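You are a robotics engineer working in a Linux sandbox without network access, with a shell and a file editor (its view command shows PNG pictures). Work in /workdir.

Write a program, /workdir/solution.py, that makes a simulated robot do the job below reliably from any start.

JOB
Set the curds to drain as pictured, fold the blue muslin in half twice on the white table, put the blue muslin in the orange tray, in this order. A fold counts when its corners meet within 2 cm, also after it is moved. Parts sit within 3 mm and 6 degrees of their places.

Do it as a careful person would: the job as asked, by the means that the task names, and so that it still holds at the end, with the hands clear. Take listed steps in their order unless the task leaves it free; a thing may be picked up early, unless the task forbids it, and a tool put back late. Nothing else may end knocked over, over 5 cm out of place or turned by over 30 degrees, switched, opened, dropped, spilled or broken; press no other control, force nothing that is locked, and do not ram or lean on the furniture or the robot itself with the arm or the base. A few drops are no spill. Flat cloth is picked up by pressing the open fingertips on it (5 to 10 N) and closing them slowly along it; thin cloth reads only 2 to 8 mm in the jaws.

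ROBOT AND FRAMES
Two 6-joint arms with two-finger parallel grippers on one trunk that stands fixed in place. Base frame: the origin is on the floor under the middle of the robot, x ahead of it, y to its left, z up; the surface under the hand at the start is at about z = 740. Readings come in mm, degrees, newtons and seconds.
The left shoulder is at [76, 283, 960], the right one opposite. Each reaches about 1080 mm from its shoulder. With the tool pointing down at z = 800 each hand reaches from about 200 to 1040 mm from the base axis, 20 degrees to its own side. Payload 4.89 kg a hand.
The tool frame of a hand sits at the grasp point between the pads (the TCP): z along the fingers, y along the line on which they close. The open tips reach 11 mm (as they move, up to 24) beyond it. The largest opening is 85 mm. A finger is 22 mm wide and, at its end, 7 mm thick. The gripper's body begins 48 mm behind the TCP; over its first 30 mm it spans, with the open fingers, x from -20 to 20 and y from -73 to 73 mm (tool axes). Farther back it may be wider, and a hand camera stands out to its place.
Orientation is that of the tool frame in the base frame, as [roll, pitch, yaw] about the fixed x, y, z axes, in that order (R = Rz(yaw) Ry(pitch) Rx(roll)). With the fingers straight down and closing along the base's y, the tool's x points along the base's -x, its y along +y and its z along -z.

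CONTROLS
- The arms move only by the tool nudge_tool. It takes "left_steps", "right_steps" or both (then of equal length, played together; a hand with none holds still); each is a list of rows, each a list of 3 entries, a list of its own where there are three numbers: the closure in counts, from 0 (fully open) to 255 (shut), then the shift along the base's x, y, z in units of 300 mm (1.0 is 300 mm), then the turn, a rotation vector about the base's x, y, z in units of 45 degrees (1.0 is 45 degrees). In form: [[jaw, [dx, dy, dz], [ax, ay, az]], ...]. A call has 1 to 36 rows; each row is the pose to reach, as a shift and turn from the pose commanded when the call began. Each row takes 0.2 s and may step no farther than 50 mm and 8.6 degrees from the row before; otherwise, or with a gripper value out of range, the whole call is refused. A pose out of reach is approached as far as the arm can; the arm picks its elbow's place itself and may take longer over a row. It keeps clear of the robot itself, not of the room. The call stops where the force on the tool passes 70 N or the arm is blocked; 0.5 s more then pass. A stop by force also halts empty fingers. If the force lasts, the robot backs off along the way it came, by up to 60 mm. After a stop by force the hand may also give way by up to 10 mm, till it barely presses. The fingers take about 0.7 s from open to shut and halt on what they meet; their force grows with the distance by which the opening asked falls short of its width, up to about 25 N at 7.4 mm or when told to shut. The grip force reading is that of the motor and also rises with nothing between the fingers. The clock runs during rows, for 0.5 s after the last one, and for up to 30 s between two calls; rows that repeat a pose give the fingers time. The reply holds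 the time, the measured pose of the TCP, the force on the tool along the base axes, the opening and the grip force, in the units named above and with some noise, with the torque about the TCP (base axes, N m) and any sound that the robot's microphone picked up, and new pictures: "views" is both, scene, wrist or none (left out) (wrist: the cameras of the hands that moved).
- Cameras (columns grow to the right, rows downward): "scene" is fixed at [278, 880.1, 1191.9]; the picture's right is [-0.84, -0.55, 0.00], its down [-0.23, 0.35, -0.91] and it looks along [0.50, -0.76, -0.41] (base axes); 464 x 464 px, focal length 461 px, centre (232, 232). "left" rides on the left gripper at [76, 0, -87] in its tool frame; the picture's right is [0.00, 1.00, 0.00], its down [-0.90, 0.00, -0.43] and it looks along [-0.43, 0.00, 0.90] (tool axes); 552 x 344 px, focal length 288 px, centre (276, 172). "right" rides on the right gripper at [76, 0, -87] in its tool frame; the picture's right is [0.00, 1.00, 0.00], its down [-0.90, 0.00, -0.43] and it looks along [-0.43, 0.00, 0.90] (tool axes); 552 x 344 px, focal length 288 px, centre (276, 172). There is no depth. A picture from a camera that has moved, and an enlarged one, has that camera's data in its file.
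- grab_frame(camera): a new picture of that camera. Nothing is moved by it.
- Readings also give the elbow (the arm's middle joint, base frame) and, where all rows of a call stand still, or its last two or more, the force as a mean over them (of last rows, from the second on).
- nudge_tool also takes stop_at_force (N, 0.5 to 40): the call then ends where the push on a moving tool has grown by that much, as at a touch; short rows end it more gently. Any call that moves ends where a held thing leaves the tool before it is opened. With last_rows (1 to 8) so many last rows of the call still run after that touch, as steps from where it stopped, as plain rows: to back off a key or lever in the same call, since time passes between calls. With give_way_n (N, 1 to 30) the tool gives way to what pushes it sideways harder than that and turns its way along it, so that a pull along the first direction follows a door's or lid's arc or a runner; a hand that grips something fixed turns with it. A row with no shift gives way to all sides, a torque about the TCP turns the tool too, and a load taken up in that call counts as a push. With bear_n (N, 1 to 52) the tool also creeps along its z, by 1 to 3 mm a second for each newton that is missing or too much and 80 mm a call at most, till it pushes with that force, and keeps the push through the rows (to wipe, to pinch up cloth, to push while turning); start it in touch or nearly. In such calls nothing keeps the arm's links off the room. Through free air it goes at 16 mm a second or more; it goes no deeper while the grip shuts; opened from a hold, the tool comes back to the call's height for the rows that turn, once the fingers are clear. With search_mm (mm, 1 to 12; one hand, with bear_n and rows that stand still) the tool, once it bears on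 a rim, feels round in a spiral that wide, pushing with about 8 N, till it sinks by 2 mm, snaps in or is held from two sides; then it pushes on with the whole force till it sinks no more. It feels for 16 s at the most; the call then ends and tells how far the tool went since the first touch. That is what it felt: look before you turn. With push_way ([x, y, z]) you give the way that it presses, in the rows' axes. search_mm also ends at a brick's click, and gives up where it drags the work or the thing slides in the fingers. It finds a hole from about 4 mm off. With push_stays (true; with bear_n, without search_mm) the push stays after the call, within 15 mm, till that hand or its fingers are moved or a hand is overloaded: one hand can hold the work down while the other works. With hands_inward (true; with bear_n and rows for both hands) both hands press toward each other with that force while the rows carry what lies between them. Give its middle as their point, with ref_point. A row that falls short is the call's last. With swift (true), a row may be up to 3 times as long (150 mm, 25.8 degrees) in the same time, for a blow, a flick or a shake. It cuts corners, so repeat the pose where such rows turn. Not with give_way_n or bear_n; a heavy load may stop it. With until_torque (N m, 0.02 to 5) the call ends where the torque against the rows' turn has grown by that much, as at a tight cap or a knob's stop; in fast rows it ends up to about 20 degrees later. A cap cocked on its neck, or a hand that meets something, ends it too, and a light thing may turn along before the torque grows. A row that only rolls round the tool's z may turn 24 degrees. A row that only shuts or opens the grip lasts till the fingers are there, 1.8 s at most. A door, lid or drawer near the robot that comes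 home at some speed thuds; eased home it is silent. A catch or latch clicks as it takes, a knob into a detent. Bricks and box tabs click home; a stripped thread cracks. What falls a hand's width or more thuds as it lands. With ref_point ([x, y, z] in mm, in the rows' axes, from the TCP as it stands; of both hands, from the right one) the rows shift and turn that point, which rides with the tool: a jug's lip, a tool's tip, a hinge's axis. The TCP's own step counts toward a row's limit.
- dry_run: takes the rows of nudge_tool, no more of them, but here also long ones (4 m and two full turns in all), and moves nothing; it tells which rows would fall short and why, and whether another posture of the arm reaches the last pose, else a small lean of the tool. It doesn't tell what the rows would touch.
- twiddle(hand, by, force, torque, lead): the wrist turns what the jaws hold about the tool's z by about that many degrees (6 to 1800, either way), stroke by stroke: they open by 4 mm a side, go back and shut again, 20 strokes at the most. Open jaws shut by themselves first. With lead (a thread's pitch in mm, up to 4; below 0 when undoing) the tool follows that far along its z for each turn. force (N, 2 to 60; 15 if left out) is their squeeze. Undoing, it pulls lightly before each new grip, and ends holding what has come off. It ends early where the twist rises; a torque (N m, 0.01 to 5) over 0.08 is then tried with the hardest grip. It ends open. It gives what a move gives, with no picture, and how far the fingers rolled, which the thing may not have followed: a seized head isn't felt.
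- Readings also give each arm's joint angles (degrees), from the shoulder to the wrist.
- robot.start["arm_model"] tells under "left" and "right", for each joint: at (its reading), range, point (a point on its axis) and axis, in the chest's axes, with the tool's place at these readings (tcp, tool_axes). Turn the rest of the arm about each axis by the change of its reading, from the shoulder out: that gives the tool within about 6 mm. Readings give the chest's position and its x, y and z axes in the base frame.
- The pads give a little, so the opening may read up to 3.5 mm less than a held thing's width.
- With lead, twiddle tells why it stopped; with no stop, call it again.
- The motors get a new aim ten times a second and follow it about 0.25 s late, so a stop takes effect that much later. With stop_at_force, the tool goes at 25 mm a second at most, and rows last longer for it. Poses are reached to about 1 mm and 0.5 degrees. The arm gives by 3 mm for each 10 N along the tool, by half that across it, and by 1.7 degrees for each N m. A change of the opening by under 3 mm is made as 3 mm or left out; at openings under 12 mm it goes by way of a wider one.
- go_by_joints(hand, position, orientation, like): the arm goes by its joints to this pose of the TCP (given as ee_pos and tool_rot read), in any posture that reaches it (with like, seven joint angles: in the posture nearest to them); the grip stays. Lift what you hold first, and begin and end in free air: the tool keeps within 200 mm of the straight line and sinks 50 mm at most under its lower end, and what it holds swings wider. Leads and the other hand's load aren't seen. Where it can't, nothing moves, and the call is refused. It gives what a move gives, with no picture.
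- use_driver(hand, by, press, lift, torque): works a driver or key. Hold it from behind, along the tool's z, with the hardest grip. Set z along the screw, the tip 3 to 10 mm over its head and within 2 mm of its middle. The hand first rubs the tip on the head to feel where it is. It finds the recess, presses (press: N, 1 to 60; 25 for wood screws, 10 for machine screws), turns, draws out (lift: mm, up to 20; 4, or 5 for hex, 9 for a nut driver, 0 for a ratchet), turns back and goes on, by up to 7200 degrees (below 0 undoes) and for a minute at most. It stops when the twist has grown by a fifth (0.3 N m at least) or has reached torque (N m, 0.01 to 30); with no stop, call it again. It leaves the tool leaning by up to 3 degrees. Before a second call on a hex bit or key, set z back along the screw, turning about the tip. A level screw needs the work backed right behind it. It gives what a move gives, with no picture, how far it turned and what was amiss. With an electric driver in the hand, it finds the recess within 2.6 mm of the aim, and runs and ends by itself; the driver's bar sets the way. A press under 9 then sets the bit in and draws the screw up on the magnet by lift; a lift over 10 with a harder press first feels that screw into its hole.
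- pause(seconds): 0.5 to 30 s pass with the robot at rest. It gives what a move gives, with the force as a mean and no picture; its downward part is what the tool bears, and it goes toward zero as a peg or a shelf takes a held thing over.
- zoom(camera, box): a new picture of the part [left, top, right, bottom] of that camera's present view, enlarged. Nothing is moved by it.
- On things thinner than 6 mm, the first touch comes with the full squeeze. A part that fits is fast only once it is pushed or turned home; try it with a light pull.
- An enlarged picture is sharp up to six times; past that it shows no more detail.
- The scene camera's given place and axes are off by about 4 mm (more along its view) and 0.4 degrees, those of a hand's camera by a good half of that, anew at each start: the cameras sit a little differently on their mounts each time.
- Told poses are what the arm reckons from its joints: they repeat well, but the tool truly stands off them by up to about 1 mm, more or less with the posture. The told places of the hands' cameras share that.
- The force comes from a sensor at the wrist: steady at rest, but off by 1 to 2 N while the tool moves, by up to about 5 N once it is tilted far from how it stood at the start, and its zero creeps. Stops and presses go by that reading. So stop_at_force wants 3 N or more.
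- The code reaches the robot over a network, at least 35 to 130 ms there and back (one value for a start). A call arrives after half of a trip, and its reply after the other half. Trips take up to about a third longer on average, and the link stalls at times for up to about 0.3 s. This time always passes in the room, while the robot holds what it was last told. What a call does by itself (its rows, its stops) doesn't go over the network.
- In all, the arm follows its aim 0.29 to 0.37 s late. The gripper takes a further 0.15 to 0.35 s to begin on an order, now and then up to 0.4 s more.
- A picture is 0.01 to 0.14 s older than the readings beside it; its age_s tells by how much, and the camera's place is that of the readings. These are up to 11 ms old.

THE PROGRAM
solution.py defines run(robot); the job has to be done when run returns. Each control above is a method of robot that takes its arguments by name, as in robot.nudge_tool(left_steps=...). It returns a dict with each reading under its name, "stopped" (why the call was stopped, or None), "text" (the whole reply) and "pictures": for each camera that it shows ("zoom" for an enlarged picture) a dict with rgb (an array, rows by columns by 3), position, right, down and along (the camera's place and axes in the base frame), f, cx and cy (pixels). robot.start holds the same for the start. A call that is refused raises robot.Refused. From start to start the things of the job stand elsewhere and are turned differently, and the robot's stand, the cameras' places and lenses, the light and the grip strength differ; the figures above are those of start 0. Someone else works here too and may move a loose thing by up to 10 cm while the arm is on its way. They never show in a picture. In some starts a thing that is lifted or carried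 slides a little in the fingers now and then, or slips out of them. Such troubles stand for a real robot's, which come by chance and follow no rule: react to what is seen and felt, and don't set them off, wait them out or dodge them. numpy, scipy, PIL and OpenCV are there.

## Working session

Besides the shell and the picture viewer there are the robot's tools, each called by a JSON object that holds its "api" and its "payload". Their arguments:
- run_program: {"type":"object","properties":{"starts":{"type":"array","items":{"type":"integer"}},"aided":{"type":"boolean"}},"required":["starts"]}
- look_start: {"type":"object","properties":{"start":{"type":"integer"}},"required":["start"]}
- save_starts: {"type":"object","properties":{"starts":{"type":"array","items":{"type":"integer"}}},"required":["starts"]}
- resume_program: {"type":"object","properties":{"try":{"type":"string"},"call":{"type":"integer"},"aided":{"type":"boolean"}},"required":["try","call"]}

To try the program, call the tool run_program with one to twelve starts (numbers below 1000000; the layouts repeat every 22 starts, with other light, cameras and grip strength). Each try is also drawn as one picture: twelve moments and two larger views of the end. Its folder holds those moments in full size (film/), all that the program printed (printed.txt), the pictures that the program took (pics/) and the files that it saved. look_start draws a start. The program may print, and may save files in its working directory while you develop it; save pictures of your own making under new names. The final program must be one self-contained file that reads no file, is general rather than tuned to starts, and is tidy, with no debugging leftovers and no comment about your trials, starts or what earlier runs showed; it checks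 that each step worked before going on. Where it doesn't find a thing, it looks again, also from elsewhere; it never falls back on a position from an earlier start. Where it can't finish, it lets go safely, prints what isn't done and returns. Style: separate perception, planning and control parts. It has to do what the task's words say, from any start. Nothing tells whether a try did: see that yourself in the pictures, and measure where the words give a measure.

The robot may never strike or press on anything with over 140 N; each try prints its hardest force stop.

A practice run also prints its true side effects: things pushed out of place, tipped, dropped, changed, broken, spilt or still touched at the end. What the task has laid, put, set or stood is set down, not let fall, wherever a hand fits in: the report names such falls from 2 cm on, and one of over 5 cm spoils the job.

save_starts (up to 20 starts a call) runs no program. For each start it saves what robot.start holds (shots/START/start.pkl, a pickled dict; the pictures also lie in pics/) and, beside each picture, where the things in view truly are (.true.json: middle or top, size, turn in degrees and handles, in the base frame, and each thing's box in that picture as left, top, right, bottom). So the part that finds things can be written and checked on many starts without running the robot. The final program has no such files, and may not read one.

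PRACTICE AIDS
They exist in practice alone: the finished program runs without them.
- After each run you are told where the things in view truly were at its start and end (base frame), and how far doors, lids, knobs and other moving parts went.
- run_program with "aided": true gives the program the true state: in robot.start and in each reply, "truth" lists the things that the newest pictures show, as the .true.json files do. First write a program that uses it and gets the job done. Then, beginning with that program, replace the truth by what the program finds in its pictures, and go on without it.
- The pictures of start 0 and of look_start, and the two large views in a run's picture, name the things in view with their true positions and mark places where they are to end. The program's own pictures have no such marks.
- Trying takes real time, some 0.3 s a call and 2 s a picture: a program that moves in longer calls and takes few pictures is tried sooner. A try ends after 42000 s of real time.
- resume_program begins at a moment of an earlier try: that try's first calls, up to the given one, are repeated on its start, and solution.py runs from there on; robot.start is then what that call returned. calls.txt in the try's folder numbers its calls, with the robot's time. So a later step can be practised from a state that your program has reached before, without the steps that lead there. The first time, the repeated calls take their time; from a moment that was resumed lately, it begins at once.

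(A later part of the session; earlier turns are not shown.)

View /workdir/dev/g.png

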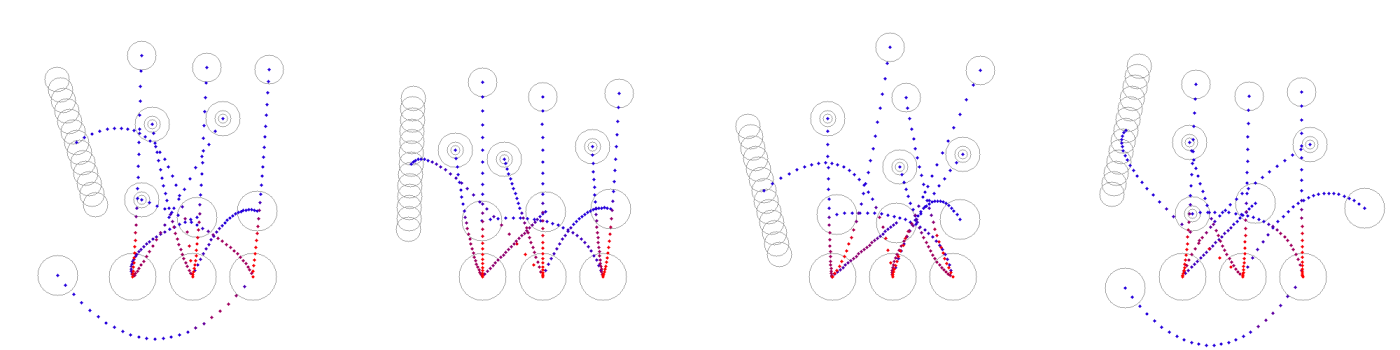

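{"api": "run_program", "payload": {"starts": [0,1,2,3,4,6,7,8,9,11,13,15], "aided": true}}

```text
start 0: the program ran to its end; ended at 292 s after 207 calls; force stops 0; side effects: none; picture: runs/019_start0/film.png
truly, at the start (base frame, mm): green curd mould middle [851.0, 190.0, 770.0], turned -96.0 degrees; stemmed follower middle [787.0, 323.0, 770.0], turned -85.0 degrees; ring weight middle [772.0, 421.0, 750.0], turned -90.0 degrees; yellow curd mould middle [937.0, 199.0, 770.0], turned -91.0 degrees; stemmed follower middle [772.0, 215.0, 770.0], turned -78.0 degrees; ring weight middle [865.0, 404.0, 750.0], turned -60.0 degrees; red curd mould middle [652.0, 107.0, 770.0], turned -90.0 degrees; stemmed follower middle [888.0, 331.0, 770.0], turned -89.0 degrees; ring weight middle [954.0, 401.0, 750.0], turned -82.0 degrees; pressing bar middle [679.0, 297.0, 746.0], turned -73.0 degrees; blue muslin middle [836.0, -121.0, 740.0], its own corners [[681.0, 38.0, 741.0], [678.0, -265.0, 741.0], [982.0, -273.0, 741.0], [984.0, 29.0, 742.0]], 100% lying open; white table top [950.0, -70.0, 740.0], turned -90.0 degrees; cloth tray top [800.0, -436.0, 744.0], turned -72.0 degrees; orange tray middle [800.0, -436.0, 755.0], turned -72.0 degrees
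truly, at the end (base frame, mm): green curd mould middle [758.0, 105.0, 778.0], turned -96.0 degrees; stemmed follower middle [844.0, 105.0, 822.0], turned -80.0 degrees; ring weight middle [757.0, 105.0, 833.0], turned -90.0 degrees; yellow curd mould middle [845.0, 104.0, 778.0], turned -91.0 degrees; stemmed follower middle [931.0, 105.0, 822.0], turned -78.0 degrees; ring weight middle [844.0, 106.0, 833.0], turned -60.0 degrees; red curd mould middle [930.0, 105.0, 778.0], turned -90.0 degrees; stemmed follower middle [757.0, 106.0, 822.0], turned -81.0 degrees; ring weight middle [930.0, 105.0, 833.0], turned -81.0 degrees; pressing bar middle [845.0, 105.0, 817.0], turned 0.0 degrees; blue muslin middle [836.0, -121.0, 740.0], its own corners [[681.0, 38.0, 741.0], [678.0, -265.0, 741.0], [982.0, -273.0, 741.0], [984.0, 29.0, 742.0]], 100% lying open; white table top [950.0, -70.0, 740.0], turned -90.0 degrees; cloth tray top [800.0, -436.0, 744.0], turned -72.0 degrees; leaflet middle [1096.0, 175.0, 873.0], turned -92.0 degrees; orange tray middle [800.0, -436.0, 755.0], turned -72.0 degrees

start 1: the program ran to its end; ended at 251 s after 148 calls; force stops 0; side effects: none; picture: runs/019_start1/film.png
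truly, at the start (base frame, mm): green curd mould middle [849.0, 198.0, 770.0], turned -85.0 degrees; stemmed follower middle [720.0, 286.0, 770.0], turned -89.0 degrees; ring weight middle [759.0, 383.0, 750.0], turned -80.0 degrees; yellow curd mould middle [942.0, 202.0, 770.0], turned -111.0 degrees; stemmed follower middle [790.0, 273.0, 770.0], turned -89.0 degrees; ring weight middle [845.0, 362.0, 750.0], turned -90.0 degrees; red curd mould middle [758.0, 185.0, 770.0], turned -64.0 degrees; stemmed follower middle [916.0, 291.0, 770.0], turned -80.0 degrees; ring weight middle [954.0, 367.0, 750.0], turned -109.0 degrees; pressing bar middle [657.0, 266.0, 746.0], turned -92.0 degrees; blue muslin middle [836.0, -121.0, 740.0], its own corners [[681.0, 38.0, 741.0], [678.0, -265.0, 741.0], [982.0, -273.0, 741.0], [984.0, 29.0, 742.0]], 100% lying open; white table top [950.0, -70.0, 740.0], turned -90.0 degrees; cloth tray top [919.0, -432.0, 744.0], turned -94.0 degrees
truly, at the end (base frame, mm): green curd mould middle [759.0, 105.0, 778.0], turned -85.0 degrees; stemmed follower middle [720.0, 286.0, 770.0], turned -89.0 degrees; ring weight middle [759.0, 383.0, 750.0], turned -80.0 degrees; yellow curd mould middle [850.0, 105.0, 783.0], turned -86.0 degrees; stemmed follower middle [790.0, 273.0, 770.0], turned -89.0 degrees; ring weight middle [845.0, 362.0, 750.0], turned -90.0 degrees; red curd mould middle [758.0, 185.0, 770.0], turned -64.0 degrees; stemmed follower middle [916.0, 291.0, 770.0], turned -80.0 degrees; ring weight middle [954.0, 367.0, 750.0], turned -109.0 degrees; pressing bar middle [657.0, 266.0, 746.0], turned -92.0 degrees; blue muslin middle [836.0, -121.0, 740.0], its own corners [[681.0, 38.0, 741.0], [678.0, -265.0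, 741.0], [982.0, -273.0, 741.0], [984.0, 29.0, 742.0]], 100% lying open; white table top [950.0, -70.0, 740.0], turned -90.0 degrees; cloth tray top [919.0, -432.0, 744.0], turned -94.0 degrees; leaflet middle [1128.0, 163.0, 873.0], turned -99.0 degrees

start 2: the program ran to its end; ended at 284 s after 199 calls; force stops 0; side effects: none; picture: runs/019_start2/film.png
truly, at the start (base frame, mm): green curd mould middle [851.0, 185.0, 770.0], turned -101.0 degrees; stemmed follower middle [767.0, 240.0, 770.0], turned -111.0 degrees; ring weight middle [766.0, 361.0, 750.0], turned -80.0 degrees; yellow curd mould middle [939.0, 213.0, 770.0], turned -82.0 degrees; stemmed follower middle [842.0, 299.0, 770.0], turned -86.0 degrees; ring weight middle [844.0, 393.0, 750.0], turned -66.0 degrees; red curd mould middle [676.0, 99.0, 770.0], turned -75.0 degrees; stemmed follower middle [952.0, 295.0, 770.0], turned -97.0 degrees; ring weight middle [936.0, 370.0, 750.0], turned -78.0 degrees; pressing bar middle [689.0, 309.0, 746.0], turned -84.0 degrees; blue muslin middle [836.0, -121.0, 740.0], its own corners [[681.0, 38.0, 741.0], [678.0, -265.0, 741.0], [982.0, -273.0, 741.0], [984.0, 29.0, 742.0]], 100% lying open; white table top [950.0, -70.0, 740.0], turned -90.0 degrees; cloth tray top [947.0, -468.0, 744.0], turned -124.0 degrees
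truly, at the end (base frame, mm): green curd mould middle [760.0, 105.0, 778.0], turned -101.0 degrees; stemmed follower middle [845.0, 105.0, 822.0], turned -111.0 degrees; ring weight middle [844.0, 105.0, 833.0], turned -79.0 degrees; yellow curd mould middle [845.0, 104.0, 778.0], turned -81.0 degrees; stemmed follower middle [759.0, 105.0, 822.0], turned -85.0 degrees; ring weight middle [759.0, 105.0, 833.0], turned -66.0 degrees; red curd mould middle [931.0, 105.0, 778.0], turned -75.0 degrees; stemmed follower middle [932.0, 105.0, 822.0], turned -98.0 degrees; ring weight middle [931.0, 105.0, 833.0], turned -79.0 degrees; pressing bar middle [843.0, 105.0, 817.0], turned 0.0 degrees; blue muslin middle [836.0, -121.0, 740.0], its own corners [[681.0, 38.0, 741.0], [678.0, -265.0, 741.0], [982.0, -273.0, 741.0], [984.0, 29.0, 742.0]], 100% lying open; white table top [950.0, -70.0, 740.0], turned -90.0 degrees; cloth tray top [947.0, -468.0, 744.0], turned -124.0 degrees; leaflet middle [1119.0, 135.0, 873.0], turned -83.0 degrees

start 3: the program ran to its end; ended at 303 s after 199 calls; force stops 0; side effects: none; picture: runs/019_start3/film.png
truly, at the start (base frame, mm): green curd mould middle [847.0, 181.0, 770.0], turned -78.0 degrees; stemmed follower middle [749.0, 284.0, 770.0], turned -84.0 degrees; ring weight middle [766.0, 387.0, 750.0], turned -63.0 degrees; yellow curd mould middle [938.0, 202.0, 770.0], turned -104.0 degrees; stemmed follower middle [874.0, 311.0, 770.0], turned -86.0 degrees; ring weight middle [855.0, 408.0, 750.0], turned -119.0 degrees; red curd mould middle [752.0, 192.0, 770.0], turned -90.0 degrees; stemmed follower middle [1021.0, 283.0, 770.0], turned -80.0 degrees; ring weight middle [956.0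, 383.0, 750.0], turned -77.0 degrees; pressing bar middle [682.0, 245.0, 746.0], turned -85.0 degrees; blue muslin middle [836.0, -121.0, 740.0], its own corners [[681.0, 38.0, 741.0], [678.0, -265.0, 741.0], [982.0, -273.0, 741.0], [984.0, 29.0, 742.0]], 100% lying open; white table top [950.0, -70.0, 740.0], turned -90.0 degrees; cloth tray top [867.0, -447.0, 744.0], turned -114.0 degrees; old wedge middle [717.0, 764.0, 752.0], turned 10.0 degrees; mustard portion middle [600.0, 765.0, 752.0], turned -90.0 degrees
truly, at the end (base frame, mm): green curd mould middle [759.0, 104.0, 778.0], turned -77.0 degrees; stemmed follower middle [845.0, 105.0, 822.0], turned -84.0 degrees; ring weight middle [845.0, 104.0, 833.0], turned -64.0 degrees; yellow curd mould middle [845.0, 104.0, 778.0], turned -105.0 degrees; stemmed follower middle [758.0, 105.0, 822.0], turned -85.0 degrees; ring weight middle [758.0, 105.0, 833.0], turned -119.0 degrees; red curd mould middle [931.0, 105.0, 778.0], turned -60.0 degrees; stemmed follower middle [931.0, 105.0, 822.0], turned -80.0 degrees; ring weight middle [932.0, 105.0, 833.0], turned -77.0 degrees; pressing bar middle [845.0, 105.0, 817.0], turned 0.0 degrees; blue muslin middle [836.0, -121.0, 740.0], its own corners [[681.0, 38.0, 741.0], [678.0, -265.0, 741.0], [982.0, -273.0, 741.0], [984.0, 29.0, 742.0]], 100% lying open; white table top [950.0, -70.0, 740.0], turned -90.0 degrees; cloth tray top [867.0, -447.0, 744.0], turned -114.0 degrees; leaflet middle [1117.0, -16.0, 873.0], turned -85.0 degrees

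start 4: the program ran to its end; ended at 274 s after 186 calls; force stops 0; side effects: none; picture: runs/019_start4/film.png
truly, at the start (base frame, mm): green curd mould middle [850.0, 182.0, 770.0], turned -93.0 degrees; stemmed follower middle [752.0, 331.0, 770.0], turned -62.0 degrees; ring weight middle [841.0, 433.0, 750.0], turned -109.0 degrees; yellow curd mould middle [941.0, 187.0, 770.0], turned -105.0 degrees; stemmed follower middle [855.0, 262.0, 770.0], turned -91.0 degrees; ring weight middle [864.0, 361.0, 750.0], turned -74.0 degrees; red curd mould middle [765.0, 194.0, 770.0], turned -88.0 degrees; stemmed follower middle [945.0, 280.0, 770.0], turned -70.0 degrees; ring weight middle [970.0, 400.0, 750.0], turned -108.0 degrees; pressing bar middle [661.0, 228.0, 746.0], turned -76.0 degrees; blue muslin middle [836.0, -121.0, 740.0], its own corners [[681.0, 38.0, 741.0], [678.0, -265.0, 741.0], [982.0, -273.0, 741.0], [984.0, 30.0, 742.0]], 100% lying open; white table top [950.0, -70.0, 740.0], turned -90.0 degrees; cloth tray top [872.0, -462.0, 744.0], turned -65.0 degrees
truly, at the end (base frame, mm): green curd mould middle [759.0, 104.0, 778.0], turned -93.0 degrees; stemmed follower middle [760.0, 104.0, 822.0], turned -63.0 degrees; ring weight middle [759.0, 104.0, 833.0], turned -109.0 degrees; yellow curd mould middle [845.0, 105.0, 778.0], turned -105.0 degrees; stemmed follower middle [930.0, 105.0, 822.0], turned -91.0 degrees; ring weight middle [930.0, 105.0, 833.0], turned -74.0 degrees; red curd mould middle [930.0, 105.0, 778.0], turned -58.0 degrees; stemmed follower middle [844.0, 105.0, 822.0], turned -70.0 degrees; ring weight middle [844.0, 105.0, 833.0], turned -107.0 degrees; pressing bar middle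 [844.0, 104.0, 817.0], turned 0.0 degrees; blue muslin middle [836.0, -121.0, 740.0], its own corners [[681.0, 38.0, 741.0], [678.0, -265.0, 741.0], [982.0, -273.0, 741.0], [984.0, 30.0, 742.0]], 100% lying open; white table top [950.0, -70.0, 740.0], turned -90.0 degrees; cloth tray top [872.0, -462.0, 744.0], turned -65.0 degrees; leaflet middle [1101.0, 139.0, 873.0], turned -91.0 degrees

start 6: the program ran to its end; ended at 294 s after 202 calls; force stops 0; side effects: none; picture: runs/019_start6/film.png
truly, at the start (base frame, mm): green curd mould middle [840.0, 195.0, 770.0], turned -87.0 degrees; stemmed follower middle [778.0, 302.0, 770.0], turned -106.0 degrees; ring weight middle [783.0, 402.0, 750.0], turned -92.0 degrees; yellow curd mould middle [949.0, 184.0, 770.0], turned -100.0 degrees; stemmed follower middle [878.0, 339.0, 770.0], turned -91.0 degrees; ring weight middle [867.0, 416.0, 750.0], turned -71.0 degrees; red curd mould middle [761.0, 195.0, 770.0], turned -80.0 degrees; stemmed follower middle [938.0, 259.0, 770.0], turned -90.0 degrees; ring weight middle [962.0, 377.0, 750.0], turned -114.0 degrees; pressing bar middle [661.0, 225.0, 746.0], turned -87.0 degrees; blue muslin middle [836.0, -121.0, 740.0], its own corners [[681.0, 38.0, 741.0], [678.0, -265.0, 741.0], [982.0, -273.0, 741.0], [984.0, 29.0, 742.0]], 100% lying open; white table top [950.0, -70.0, 740.0], turned -90.0 degrees; cloth tray top [820.0, -440.0, 744.0], turned -105.0 degrees; mustard portion middle [600.0, 765.0, 752.0], turned -90.0 degrees
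truly, at the end (base frame, mm): green curd mould middle [758.0, 105.0, 778.0], turned -87.0 degrees; stemmed follower middle [845.0, 106.0, 822.0], turned -106.0 degrees; ring weight middle [845.0, 106.0, 833.0], turned -92.0 degrees; yellow curd mould middle [845.0, 105.0, 778.0], turned -66.0 degrees; stemmed follower middle [759.0, 105.0, 822.0], turned -92.0 degrees; ring weight middle [759.0, 106.0, 833.0], turned -71.0 degrees; red curd mould middle [931.0, 106.0, 778.0], turned -80.0 degrees; stemmed follower middle [932.0, 105.0, 822.0], turned -90.0 degrees; ring weight middle [932.0, 105.0, 833.0], turned -114.0 degrees; pressing bar middle [846.0, 105.0, 817.0], turned 0.0 degrees; blue muslin middle [836.0, -121.0, 740.0], its own corners [[681.0, 38.0, 741.0], [678.0, -265.0, 741.0], [982.0, -273.0, 741.0], [984.0, 29.0, 742.0]], 100% lying open; white table top [950.0, -70.0, 740.0], turned -90.0 degrees; cloth tray top [820.0, -440.0, 744.0], turned -105.0 degrees; leaflet middle [1117.0, 188.0, 873.0], turned -94.0 degrees

start 7: the program ran to its end; ended at 294 s after 199 calls; force stops 0; side effects: none; picture: runs/019_start7/film.png
truly, at the start (base frame, mm): green curd mould middle [847.0, 216.0, 770.0], turned -88.0 degrees; stemmed follower middle [755.0, 280.0, 770.0], turned -100.0 degrees; ring weight middle [864.0, 441.0, 750.0], turned -77.0 degrees; yellow curd mould middle [936.0, 212.0, 770.0], turned -105.0 degrees; stemmed follower middle [857.0, 341.0, 770.0], turned -81.0 degrees; ring weight middle [756.0, 361.0, 750.0], turned -81.0 degrees; red curd mould middle [660.0, 95.0, 770.0], turned -75.0 degrees; stemmed follower middle [1011.0, 325.0, 770.0], turned -99.0 degrees; ring weight middle [921.0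, 378.0, 750.0], turned -90.0 degrees; pressing bar middle [686.0, 258.0, 746.0], turned -93.0 degrees; blue muslin middle [836.0, -121.0, 740.0], its own corners [[681.0, 38.0, 741.0], [678.0, -265.0, 741.0], [982.0, -273.0, 741.0], [984.0, 29.0, 742.0]], 100% lying open; white table top [950.0, -70.0, 740.0], turned -90.0 degrees; cloth tray top [937.0, -432.0, 744.0], turned -76.0 degrees
truly, at the end (base frame, mm): green curd mould middle [759.0, 105.0, 778.0], turned -87.0 degrees; stemmed follower middle [845.0, 105.0, 822.0], turned -100.0 degrees; ring weight middle [759.0, 105.0, 833.0], turned -78.0 degrees; yellow curd mould middle [845.0, 105.0, 778.0], turned -105.0 degrees; stemmed follower middle [759.0, 104.0, 822.0], turned -81.0 degrees; ring weight middle [845.0, 105.0, 833.0], turned -81.0 degrees; red curd mould middle [931.0, 105.0, 778.0], turned -75.0 degrees; stemmed follower middle [931.0, 105.0, 822.0], turned -99.0 degrees; ring weight middle [932.0, 105.0, 833.0], turned -90.0 degrees; pressing bar middle [846.0, 104.0, 817.0], turned -180.0 degrees; blue muslin middle [836.0, -121.0, 740.0], its own corners [[681.0, 38.0, 741.0], [678.0, -265.0, 741.0], [982.0, -273.0, 741.0], [984.0, 29.0, 742.0]], 100% lying open; white table top [950.0, -70.0, 740.0], turned -90.0 degrees; cloth tray top [937.0, -432.0, 744.0], turned -76.0 degrees

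start 8: the program ran to its end; ended at 289 s after 199 calls; force stops 0; side effects: none; picture: runs/019_start8/film.png
truly, at the start (base frame, mm): green curd mould middle [840.0, 215.0, 770.0], turned -90.0 degrees; stemmed follower middle [771.0, 309.0, 770.0], turned -79.0 degrees; ring weight middle [791.0, 405.0, 750.0], turned -107.0 degrees; yellow curd mould middle [938.0, 185.0, 770.0], turned -110.0 degrees; stemmed follower middle [854.0, 304.0, 770.0], turned -89.0 degrees; ring weight middle [855.0, 388.0, 750.0], turned -91.0 degrees; red curd mould middle [752.0, 208.0, 770.0], turned -106.0 degrees; stemmed follower middle [962.0, 296.0, 770.0], turned -91.0 degrees; ring weight middle [929.0, 385.0, 750.0], turned -115.0 degrees; pressing bar middle [666.0, 274.0, 746.0], turned -93.0 degrees; blue muslin middle [836.0, -121.0, 740.0], its own corners [[681.0, 38.0, 741.0], [678.0, -265.0, 741.0], [982.0, -273.0, 741.0], [984.0, 29.0, 742.0]], 100% lying open; white table top [950.0, -70.0, 740.0], turned -90.0 degrees; cloth tray top [786.0, -426.0, 744.0], turned -103.0 degrees; old wedge middle [717.0, 764.0, 752.0], turned 10.0 degrees
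truly, at the end (base frame, mm): green curd mould middle [759.0, 104.0, 778.0], turned -90.0 degrees; stemmed follower middle [759.0, 104.0, 822.0], turned -79.0 degrees; ring weight middle [758.0, 104.0, 833.0], turned -107.0 degrees; yellow curd mould middle [845.0, 105.0, 778.0], turned -110.0 degrees; stemmed follower middle [845.0, 105.0, 822.0], turned -89.0 degrees; ring weight middle [845.0, 104.0, 833.0], turned -91.0 degrees; red curd mould middle [930.0, 105.0, 778.0], turned -107.0 degrees; stemmed follower middle [930.0, 105.0, 822.0], turned -88.0 degrees; ring weight middle [931.0, 105.0, 833.0], turned -115.0 degrees; pressing bar middle [846.0, 104.0, 817.0], turned 180.0 degrees; blue muslin middle [836.0, -121.0, 740.0], its own corners [[681.0, 38.0, 741.0], [678.0, -265.0, 741.0], [982.0, -273.0, 741.0], [984.0, 29.0, 742.0]], 100% lying open; white table top [950.0, -70.0, 740.0], turned -90.0 degrees; cloth tray top [786.0, -426.0, 744.0], turned -103.0 degrees; leaflet middle [1145.0, 155.0, 873.0], turned -79.0 degrees

start 9: the program ran to its end; ended at 301 s after 199 calls; force stops 0; side effects: none; picture: runs/019_start9/film.png
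truly, at the start (base frame, mm): green curd mould middle [847.0, 211.0, 770.0], turned -101.0 degrees; stemmed follower middle [758.0, 229.0, 770.0], turned -94.0 degrees; ring weight middle [883.0, 439.0, 750.0], turned -85.0 degrees; yellow curd mould middle [959.0, 184.0, 770.0], turned -78.0 degrees; stemmed follower middle [819.0, 326.0, 770.0], turned -100.0 degrees; ring weight middle [807.0, 405.0, 750.0], turned -82.0 degrees; red curd mould middle [663.0, 91.0, 770.0], turned -89.0 degrees; stemmed follower middle [960.0, 285.0, 770.0], turned -85.0 degrees; ring weight middle [920.0, 363.0, 750.0], turned -70.0 degrees; pressing bar middle [657.0, 274.0, 746.0], turned -100.0 degrees; blue muslin middle [836.0, -121.0, 740.0], its own corners [[681.0, 38.0, 741.0], [678.0, -265.0, 741.0], [982.0, -273.0, 741.0], [984.0, 29.0, 742.0]], 100% lying open; white table top [950.0, -70.0, 740.0], turned -90.0 degrees; cloth tray top [873.0, -448.0, 744.0], turned -76.0 degrees; mustard portion middle [600.0, 765.0, 752.0], turned -90.0 degrees
truly, at the end (base frame, mm): green curd mould middle [759.0, 106.0, 778.0], turned -102.0 degrees; stemmed follower middle [844.0, 105.0, 822.0], turned -93.0 degrees; ring weight middle [758.0, 106.0, 833.0], turned -85.0 degrees; yellow curd mould middle [844.0, 105.0, 778.0], turned -77.0 degrees; stemmed follower middle [759.0, 106.0, 822.0], turned -100.0 degrees; ring weight middle [845.0, 105.0, 833.0], turned -82.0 degrees; red curd mould middle [931.0, 105.0, 778.0], turned -89.0 degrees; stemmed follower middle [931.0, 105.0, 822.0], turned -85.0 degrees; ring weight middle [931.0, 105.0, 833.0], turned -70.0 degrees; pressing bar middle [846.0, 105.0, 817.0], turned 180.0 degrees; blue muslin middle [836.0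, -121.0, 740.0], its own corners [[681.0, 38.0, 741.0], [678.0, -265.0, 741.0], [982.0, -273.0, 741.0], [984.0, 29.0, 742.0]], 100% lying open; white table top [950.0, -70.0, 740.0], turned -90.0 degrees; cloth tray top [873.0, -448.0, 744.0], turned -76.0 degrees; leaflet middle [1154.0, 117.0, 873.0], turned -85.0 degrees

start 11: the program ran to its end; ended at 265 s after 181 calls; force stops 0; side effects: none; picture: runs/019_start11/film.png
truly, at the start (base frame, mm): green curd mould middle [847.0, 177.0, 770.0], turned -102.0 degrees; stemmed follower middle [771.0, 298.0, 770.0], turned -83.0 degrees; ring weight middle [823.0, 436.0, 750.0], turned -67.0 degrees; yellow curd mould middle [931.0, 188.0, 770.0], turned -95.0 degrees; stemmed follower middle [854.0, 266.0, 770.0], turned -86.0 degrees; ring weight middle [760.0, 368.0, 750.0], turned -81.0 degrees; red curd mould middle [752.0, 218.0, 770.0], turned -98.0 degrees; stemmed follower middle [957.0, 306.0, 770.0], turned -71.0 degrees; ring weight middle [950.0, 411.0, 750.0], turned -82.0 degrees; pressing bar middle [665.0, 287.0, 746.0], turned -103.0 degrees; blue muslin middle [836.0, -121.0, 740.0], its own corners [[681.0, 38.0, 741.0], [678.0, -265.0, 741.0], [982.0, -273.0, 741.0], [984.0, 29.0, 742.0]], 100% lying open; white table top [950.0, -70.0, 740.0], turned -90.0 degrees; cloth tray top [846.0, -437.0, 744.0], turned -125.0 degrees
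truly, at the end (base frame, mm): green curd mould middle [759.0, 105.0, 778.0], turned -102.0 degrees; stemmed follower middle [845.0, 105.0, 822.0], turned -83.0 degrees; ring weight middle [759.0, 105.0, 833.0], turned -66.0 degrees; yellow curd mould middle [845.0, 105.0, 778.0], turned -95.0 degrees; stemmed follower middle [931.0, 105.0, 822.0], turned -85.0 degrees; ring weight middle [845.0, 105.0, 833.0], turned -80.0 degrees; red curd mould middle [931.0, 105.0, 778.0], turned -98.0 degrees; stemmed follower middle [759.0, 105.0, 822.0], turned -72.0 degrees; ring weight middle [932.0, 105.0, 833.0], turned -82.0 degrees; pressing bar middle [846.0, 106.0, 817.0], turned -180.0 degrees; blue muslin middle [836.0, -121.0, 740.0], its own corners [[681.0, 38.0, 741.0], [678.0, -265.0, 741.0], [982.0, -273.0, 741.0], [984.0, 29.0, 742.0]], 100% lying open; white table top [950.0, -70.0, 740.0], turned -90.0 degrees; cloth tray top [846.0, -437.0, 744.0], turned -125.0 degrees; leaflet middle [1141.0, 137.0, 873.0], turned -101.0 degrees

start 13: the program ran to its end; ended at 353 s after 225 calls; force stops 0; side effects: none; picture: runs/019_start13/film.png
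truly, at the start (base frame, mm): green curd mould middle [863.0, 210.0, 770.0], turned -93.0 degrees; stemmed follower middle [773.0, 195.0, 770.0], turned -102.0 degrees; ring weight middle [778.0, 380.0, 750.0], turned -79.0 degrees; yellow curd mould middle [1019.0, 203.0, 770.0], turned -104.0 degrees; stemmed follower middle [769.0, 297.0, 770.0], turned -74.0 degrees; ring weight middle [854.0, 363.0, 750.0], turned -82.0 degrees; red curd mould middle [677.0, 89.0, 770.0], turned -66.0 degrees; stemmed follower middle [941.0, 294.0, 770.0], turned -71.0 degrees; ring weight middle [929.0, 369.0, 750.0], turned -117.0 degrees; pressing bar middle [678.0, 314.0, 746.0], turned -102.0 degrees; blue muslin middle [836.0, -121.0, 740.0], its own corners [[681.0, 38.0, 741.0], [678.0, -265.0, 741.0], [982.0, -273.0, 741.0], [984.0, 29.0, 742.0]], 100% lying open; white table top [950.0, -70.0, 740.0], turned -90.0 degrees; cloth tray top [816.0, -449.0, 744.0], turned -85.0 degrees; orange tray middle [816.0, -449.0, 755.0], turned -85.0 degrees
truly, at the end (base frame, mm): green curd mould middle [759.0, 105.0, 778.0], turned -93.0 degrees; stemmed follower middle [931.0, 104.0, 822.0], turned -102.0 degrees; ring weight middle [760.0, 105.0, 833.0], turned -79.0 degrees; yellow curd mould middle [845.0, 105.0, 778.0], turned -103.0 degrees; stemmed follower middle [846.0, 105.0, 822.0], turned -75.0 degrees; ring weight middle [846.0, 104.0, 833.0], turned -81.0 degrees; red curd mould middle [931.0, 105.0, 778.0], turned -66.0 degrees; stemmed follower middle [759.0, 105.0, 822.0], turned -71.0 degrees; ring weight middle [931.0, 104.0, 833.0], turned -117.0 degrees; pressing bar middle [847.0, 105.0, 817.0], turned -180.0 degrees; blue muslin middle [836.0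, -121.0, 740.0], its own corners [[681.0, 38.0, 741.0], [678.0, -265.0, 741.0], [982.0, -273.0, 741.0], [984.0, 29.0, 742.0]], 100% lying open; white table top [950.0, -70.0, 740.0], turned -90.0 degrees; cloth tray top [816.0, -449.0, 744.0], turned -85.0 degrees; orange tray middle [816.0, -449.0, 755.0], turned -85.0 degrees

start 15: the program ran to its end; ended at 328 s after 211 calls; force stops 0; side effects: none; picture: runs/019_start15/film.png
truly, at the start (base frame, mm): green curd mould middle [851.0, 182.0, 770.0], turned -91.0 degrees; stemmed follower middle [772.0, 344.0, 770.0], turned -81.0 degrees; ring weight middle [764.0, 416.0, 750.0], turned -97.0 degrees; yellow curd mould middle [926.0, 188.0, 770.0], turned -91.0 degrees; stemmed follower middle [847.0, 296.0, 770.0], turned -84.0 degrees; ring weight middle [852.0, 366.0, 750.0], turned -71.0 degrees; red curd mould middle [777.0, 207.0, 770.0], turned -90.0 degrees; stemmed follower middle [932.0, 280.0, 770.0], turned -92.0 degrees; ring weight middle [930.0, 394.0, 750.0], turned -106.0 degrees; pressing bar middle [684.0, 280.0, 746.0], turned -85.0 degrees; blue muslin middle [836.0, -121.0, 740.0], its own corners [[681.0, 38.0, 741.0], [678.0, -265.0, 741.0], [982.0, -273.0, 741.0], [984.0, 29.0, 742.0]], 100% lying open; white table top [950.0, -70.0, 740.0], turned -90.0 degrees; cloth tray top [841.0, -441.0, 744.0], turned -84.0 degrees
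truly, at the end (base frame, mm): green curd mould middle [758.0, 105.0, 778.0], turned -96.0 degrees; stemmed follower middle [772.0, 344.0, 770.0], turned -81.0 degrees; ring weight middle [764.0, 416.0, 750.0], turned -97.0 degrees; yellow curd mould middle [845.0, 105.0, 778.0], turned -91.0 degrees; stemmed follower middle [844.0, 105.0, 822.0], turned -84.0 degrees; ring weight middle [852.0, 366.0, 750.0], turned -71.0 degrees; red curd mould middle [931.0, 105.0, 778.0], turned -90.0 degrees; stemmed follower middle [931.0, 105.0, 822.0], turned -93.0 degrees; ring weight middle [930.0, 394.0, 750.0], turned -106.0 degrees; pressing bar middle [684.0, 280.0, 746.0], turned -85.0 degrees; blue muslin middle [836.0, -121.0, 740.0], its own corners [[681.0, 38.0, 741.0], [678.0, -265.0, 741.0], [982.0, -273.0, 741.0], [984.0, 29.0, 742.0]], 100% lying open; white table top [950.0, -70.0, 740.0], turned -90.0 degrees; cloth tray top [841.0, -441.0, 744.0], turned -84.0 degrees; leaflet middle [1143.0, 171.0, 873.0], turned -101.0 degrees
```

```bash
cd /workdir; for s in 0 1 2 3 4 6 7 8 9 11 13 15; do echo "== $s: $(grep -c 'left the tool' runs/019_start$s/log.txt) $(grep 'Trying\|Trouble\|DEPTH2' runs/019_start$s/log.txt | cut -c1-70 | uniq -c | tr '\n' ';')"; done; grep -h DEPTH runs/019_start*/log.txt | awk '{k=$2; v=$NF; if(!(k in mn)||v<mn[k])mn[k]=v; if(!(k in mx)||v>mx[k])mx[k]=v} END{for(k in mn)print k,mn[k],mx[k]}'; grep -B12 -A6 -m1 'Trying' runs/019_start1/log.txt | cut -c1-170
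```

```text
== 0: 2       1 Trying again: stopped in row 16 (left hand): the held thing left the t;
== 1: 0       1 Trying again: the yellow mould does not show in its place;      5 Trying again: no yellow mould is in sight;      1     raise Trouble(f"a {goal.kind} could not be put in its place");      1 <run_path>.Trouble: a yellow mould could not be put in its place;
== 2: 0       1 Trying again: the yellow mould is not in the fingers;
== 3: 0       1 Trying again: the yellow mould is not in the fingers;
== 4: 0 
== 6: 2       1 Trying again: stopped in row 22 (left hand): the held thing left the t;
== 7: 0       1 Trying again: the follower is not in the fingers;
== 8: 0       1 Trying again: the follower is not in the fingers;
== 9: 0       1 Trying again: the follower is not in the fingers;
== 11: 0 
== 13: 0       2 Trying again: no red mould is in sight;      1 Trying again: the follower is not in the fingers;
== 15: 0       1 Trying again: the follower is not in the fingers;      6 Trying again: no follower is in sight;      1     raise Trouble(f"a {goal.kind} could not be put in its place");      1 <run_path>.Trouble: a follower could not be put in its place;
weight -2.6 24.2
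red -0.8 1.2
yellow -7.8 9.6
follower -3.1 5.4
bar -0.6 0.5
green -1.0 0.5
   T yellow curd mould [871, 105, 805] -93.0 tilt 81
KEEP 5 held yellow mould
HELD yellow mould [  2.6 -18.9   1.5] 0.35
#54 70.7 left [842.6, 105.3, 835.0] [179.9, 2.7, 179.9] F [-0.1, -0.3, -1.3] w 56.0 27.3  
   T yellow curd mould [870, 105, 816] -93.0 tilt 81
#55 74.1 left [841.9, 105.0, 808.2] [179.9, 3.1, -179.6] F [0.4, -0.1, -1.3] w 56.0 27.1  
   T yellow curd mould [869, 105, 790] -92.0 tilt 81
DEPTH yellow mould -7.8
#56 75.6 left [842.3, 105.3, 808.0] [-179.8, 3.1, -179.6] F [0.2, -0.2, 0.1] w 66.4 0.0  
   T yellow curd mould [850, 105, 783] -86.0 tilt 103
#57 77.4 left [817.1, 104.7, 918.3] [-179.8, 3.3, -179.6] F [0.6, 0.1, -0.4] w 85.3 0.0  
KEEP 6 check yellow mould
Trying again: the yellow mould does not show in its place
#59 78.8 left [817.8, 105.2, 909.9] [179.9, 11.8, -179.9] F [-0.3, -0.2, 0.1] w 85.3 0.0  
#61 81.1 left [826.9, 123.5, 910.1] [179.9, 12.0, 134.9] F [-0.2, -0.5, 0.0] w 85.3 0.1  
#63 83.5 left [779.8, 400.7, 1034.4] [180.0, 0.0, 89.8] F [-0.2, 0.3, -0.7] w 85.3 0.1  
#65 85.4 left [780.1, 229.5, 1034.9] [180.0, -0.1, 89.8] F [0.1, 0.6, -0.4] w 85.3 0.1  
#67 91.2 left [779.5, 249.9, 1035.2] [-179.9, 0.4, -89.8] F [-0.2, 0.1, -0.2] w 85.3 0.0  
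Trying again: no yellow mould is in sight
```

```bash
cd /workdir; grep -B14 -A2 -m2 'Trying' runs/019_start15/log.txt | cut -c1-170; for s in 0 6; do echo == $s; grep -B7 -m1 'Trying' runs/019_start$s/log.txt | cut -c1-170; done
```

```text
   T stemmed follower [931, 105, 822] -93.0 tilt 0
DEPTH follower -0.2
#85 111.1 left [929.1, 105.3, 847.9] [-179.7, 9.3, -179.9] F [-0.3, 0.5, 0.7] w 20.8 0.0  
#86 113.3 left [903.8, 105.2, 957.4] [-179.9, 9.1, -180.0] F [-0.1, 1.0, 0.4] w 84.8 0.0  
KEEP 11 check follower
#88 115.4 left [847.9, 295.1, 920.3] [-180.0, 0.2, 180.0] F [-0.9, 0.3, 0.6] w 84.8 0.0  
PART Part(kind='follower', foot=array([847.4, 296. , 740. ]), direction=0.0) Grasp(pick_yaw=np.float64(0.0), place_yaw=np.float64(0.0), lean=np.float64(0.0))
#91 116.8 left [847.7, 295.9, 830.2] [-180.0, -0.2, 179.9] F [-1.1, 0.1, 1.2] w 25.2 0.1  
   T stemmed follower [812, 257, 770] -84.0 tilt 0
#92 118.9 left [847.0, 295.9, 794.8] [-180.0, -0.2, 179.9] F [-0.8, 0.2, 0.5] w 25.2 0.0  
   T stemmed follower [794, 237, 770] -84.0 tilt 0
#93 120.5 left [847.0, 296.0, 794.8] [-180.0, -0.1, 179.9] F [-1.0, 0.1, 0.2] w 2.4 0.0  
#94 122.0 left [847.0, 296.0, 794.9] [-180.0, -0.1, 179.9] F [-0.9, 0.1, 0.3] w 21.6 0.0  
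#95 123.6 left [822.1, 295.6, 905.4] [-179.9, 0.0, 179.9] F [-0.9, 0.4, 0.8] w 85.2 0.0  
Trying again: the follower is not in the fingers
#96 125.5 left [817.5, 105.3, 958.4] [-180.0, 12.0, 180.0] F [-0.3, 0.9, 0.5] w 85.2 0.1  
#98 127.7 left [824.6, 124.8, 958.9] [179.8, 12.0, 135.0] F [-0.8, 0.6, 0.3] w 85.2 0.1  
--
KEEP 12 held follower
HELD follower [-0.5 -0.8 -0.3] 0.65
#114 155.4 left [844.0, 106.0, 878.8] [-179.8, 0.2, 179.9] F [-0.8, 1.2, 0.3] w 12.8 22.1  
   T stemmed follower [844, 106, 853] -84.0 tilt 1
KEEP 13 held follower
HELD follower [-0.8  0.1  0. ] 0.52
#117 156.7 left [844.6, 104.9, 869.4] [-179.8, 0.2, -179.5] F [-0.9, 0.4, 0.1] w 12.8 21.8  
   T stemmed follower [844, 105, 844] -84.0 tilt 1
#118 160.2 left [844.8, 105.2, 847.5] [179.7, 0.1, 179.9] F [-0.6, 0.1, 1.7] w 12.8 22.2 stopped in row 15 (left hand): the force on the tool changed 
   T stemmed follower [844, 105, 822] -84.0 tilt 0
DEPTH follower 1.3
#119 161.4 left [844.8, 105.2, 847.5] [179.7, 0.1, 179.9] F [-0.6, 0.0, 0.9] w 20.8 0.1  
#120 163.0 left [819.4, 105.8, 957.3] [-180.0, -0.1, 180.0] F [-0.1, 0.2, 0.2] w 84.8 0.0  
KEEP 14 check follower
Trying again: no follower is in sight
#122 164.3 left [731.0, 104.7, 959.5] [179.6, 12.0, 179.9] F [-0.6, 0.5, 0.5] w 84.8 0.0  
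#124 166.4 left [739.7, 124.9, 958.1] [-179.7, 11.9, 135.0] F [-0.7, 0.3, 0.2] w 84.8 0.1  
== 0
   T stemmed follower [787, 322, 770] -85.0 tilt 0
KEEP 12 held follower
HELD follower [-0.6 -0.2 -0.1] 0.69
#94 124.6 left [822.3, 160.7, 874.9] [-179.7, -0.1, -179.9] F [-0.7, 0.8, 0.5] w 3.5 0.0 stopped in row 16 (left hand): the held thing left the tool; 
   T stemmed follower [824, 173, 770] -81.0 tilt 0
#95 126.0 left [822.3, 160.7, 875.1] [-179.6, 0.0, -179.9] F [-0.4, 1.0, 0.5] w 20.9 0.1  
#96 128.3 left [796.9, 161.0, 984.7] [-179.7, 0.0, -179.9] F [-0.4, 0.7, 0.2] w 85.1 0.0  
Trying again: stopped in row 16 (left hand): the held thing left the tool; the commanded pose is now the measured one
== 6
KEEP 3 held yellow mould
HELD yellow mould [ 1.7 -1.4  0.3] 0.56
#46 63.2 left [846.6, 131.8, 830.4] [178.6, 6.9, -180.0] F [0.0, 0.4, 0.8] w 46.0 0.3 stopped in row 22 (left hand): the held thing left the tool; 
   T yellow curd mould [871, 144, 789] -87.0 tilt 45
#47 64.5 left [846.7, 132.2, 829.2] [178.7, 6.9, -180.0] F [0.1, 0.3, 0.1] w 65.9 0.0  
   T yellow curd mould [859, 199, 770] -67.0 tilt 0
#48 66.2 left [821.6, 132.1, 939.4] [178.8, 6.6, 180.0] F [0.5, 0.0, -0.6] w 85.1 0.2  
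Trying again: stopped in row 22 (left hand): the held thing left the tool; the commanded pose is now the measured one
```

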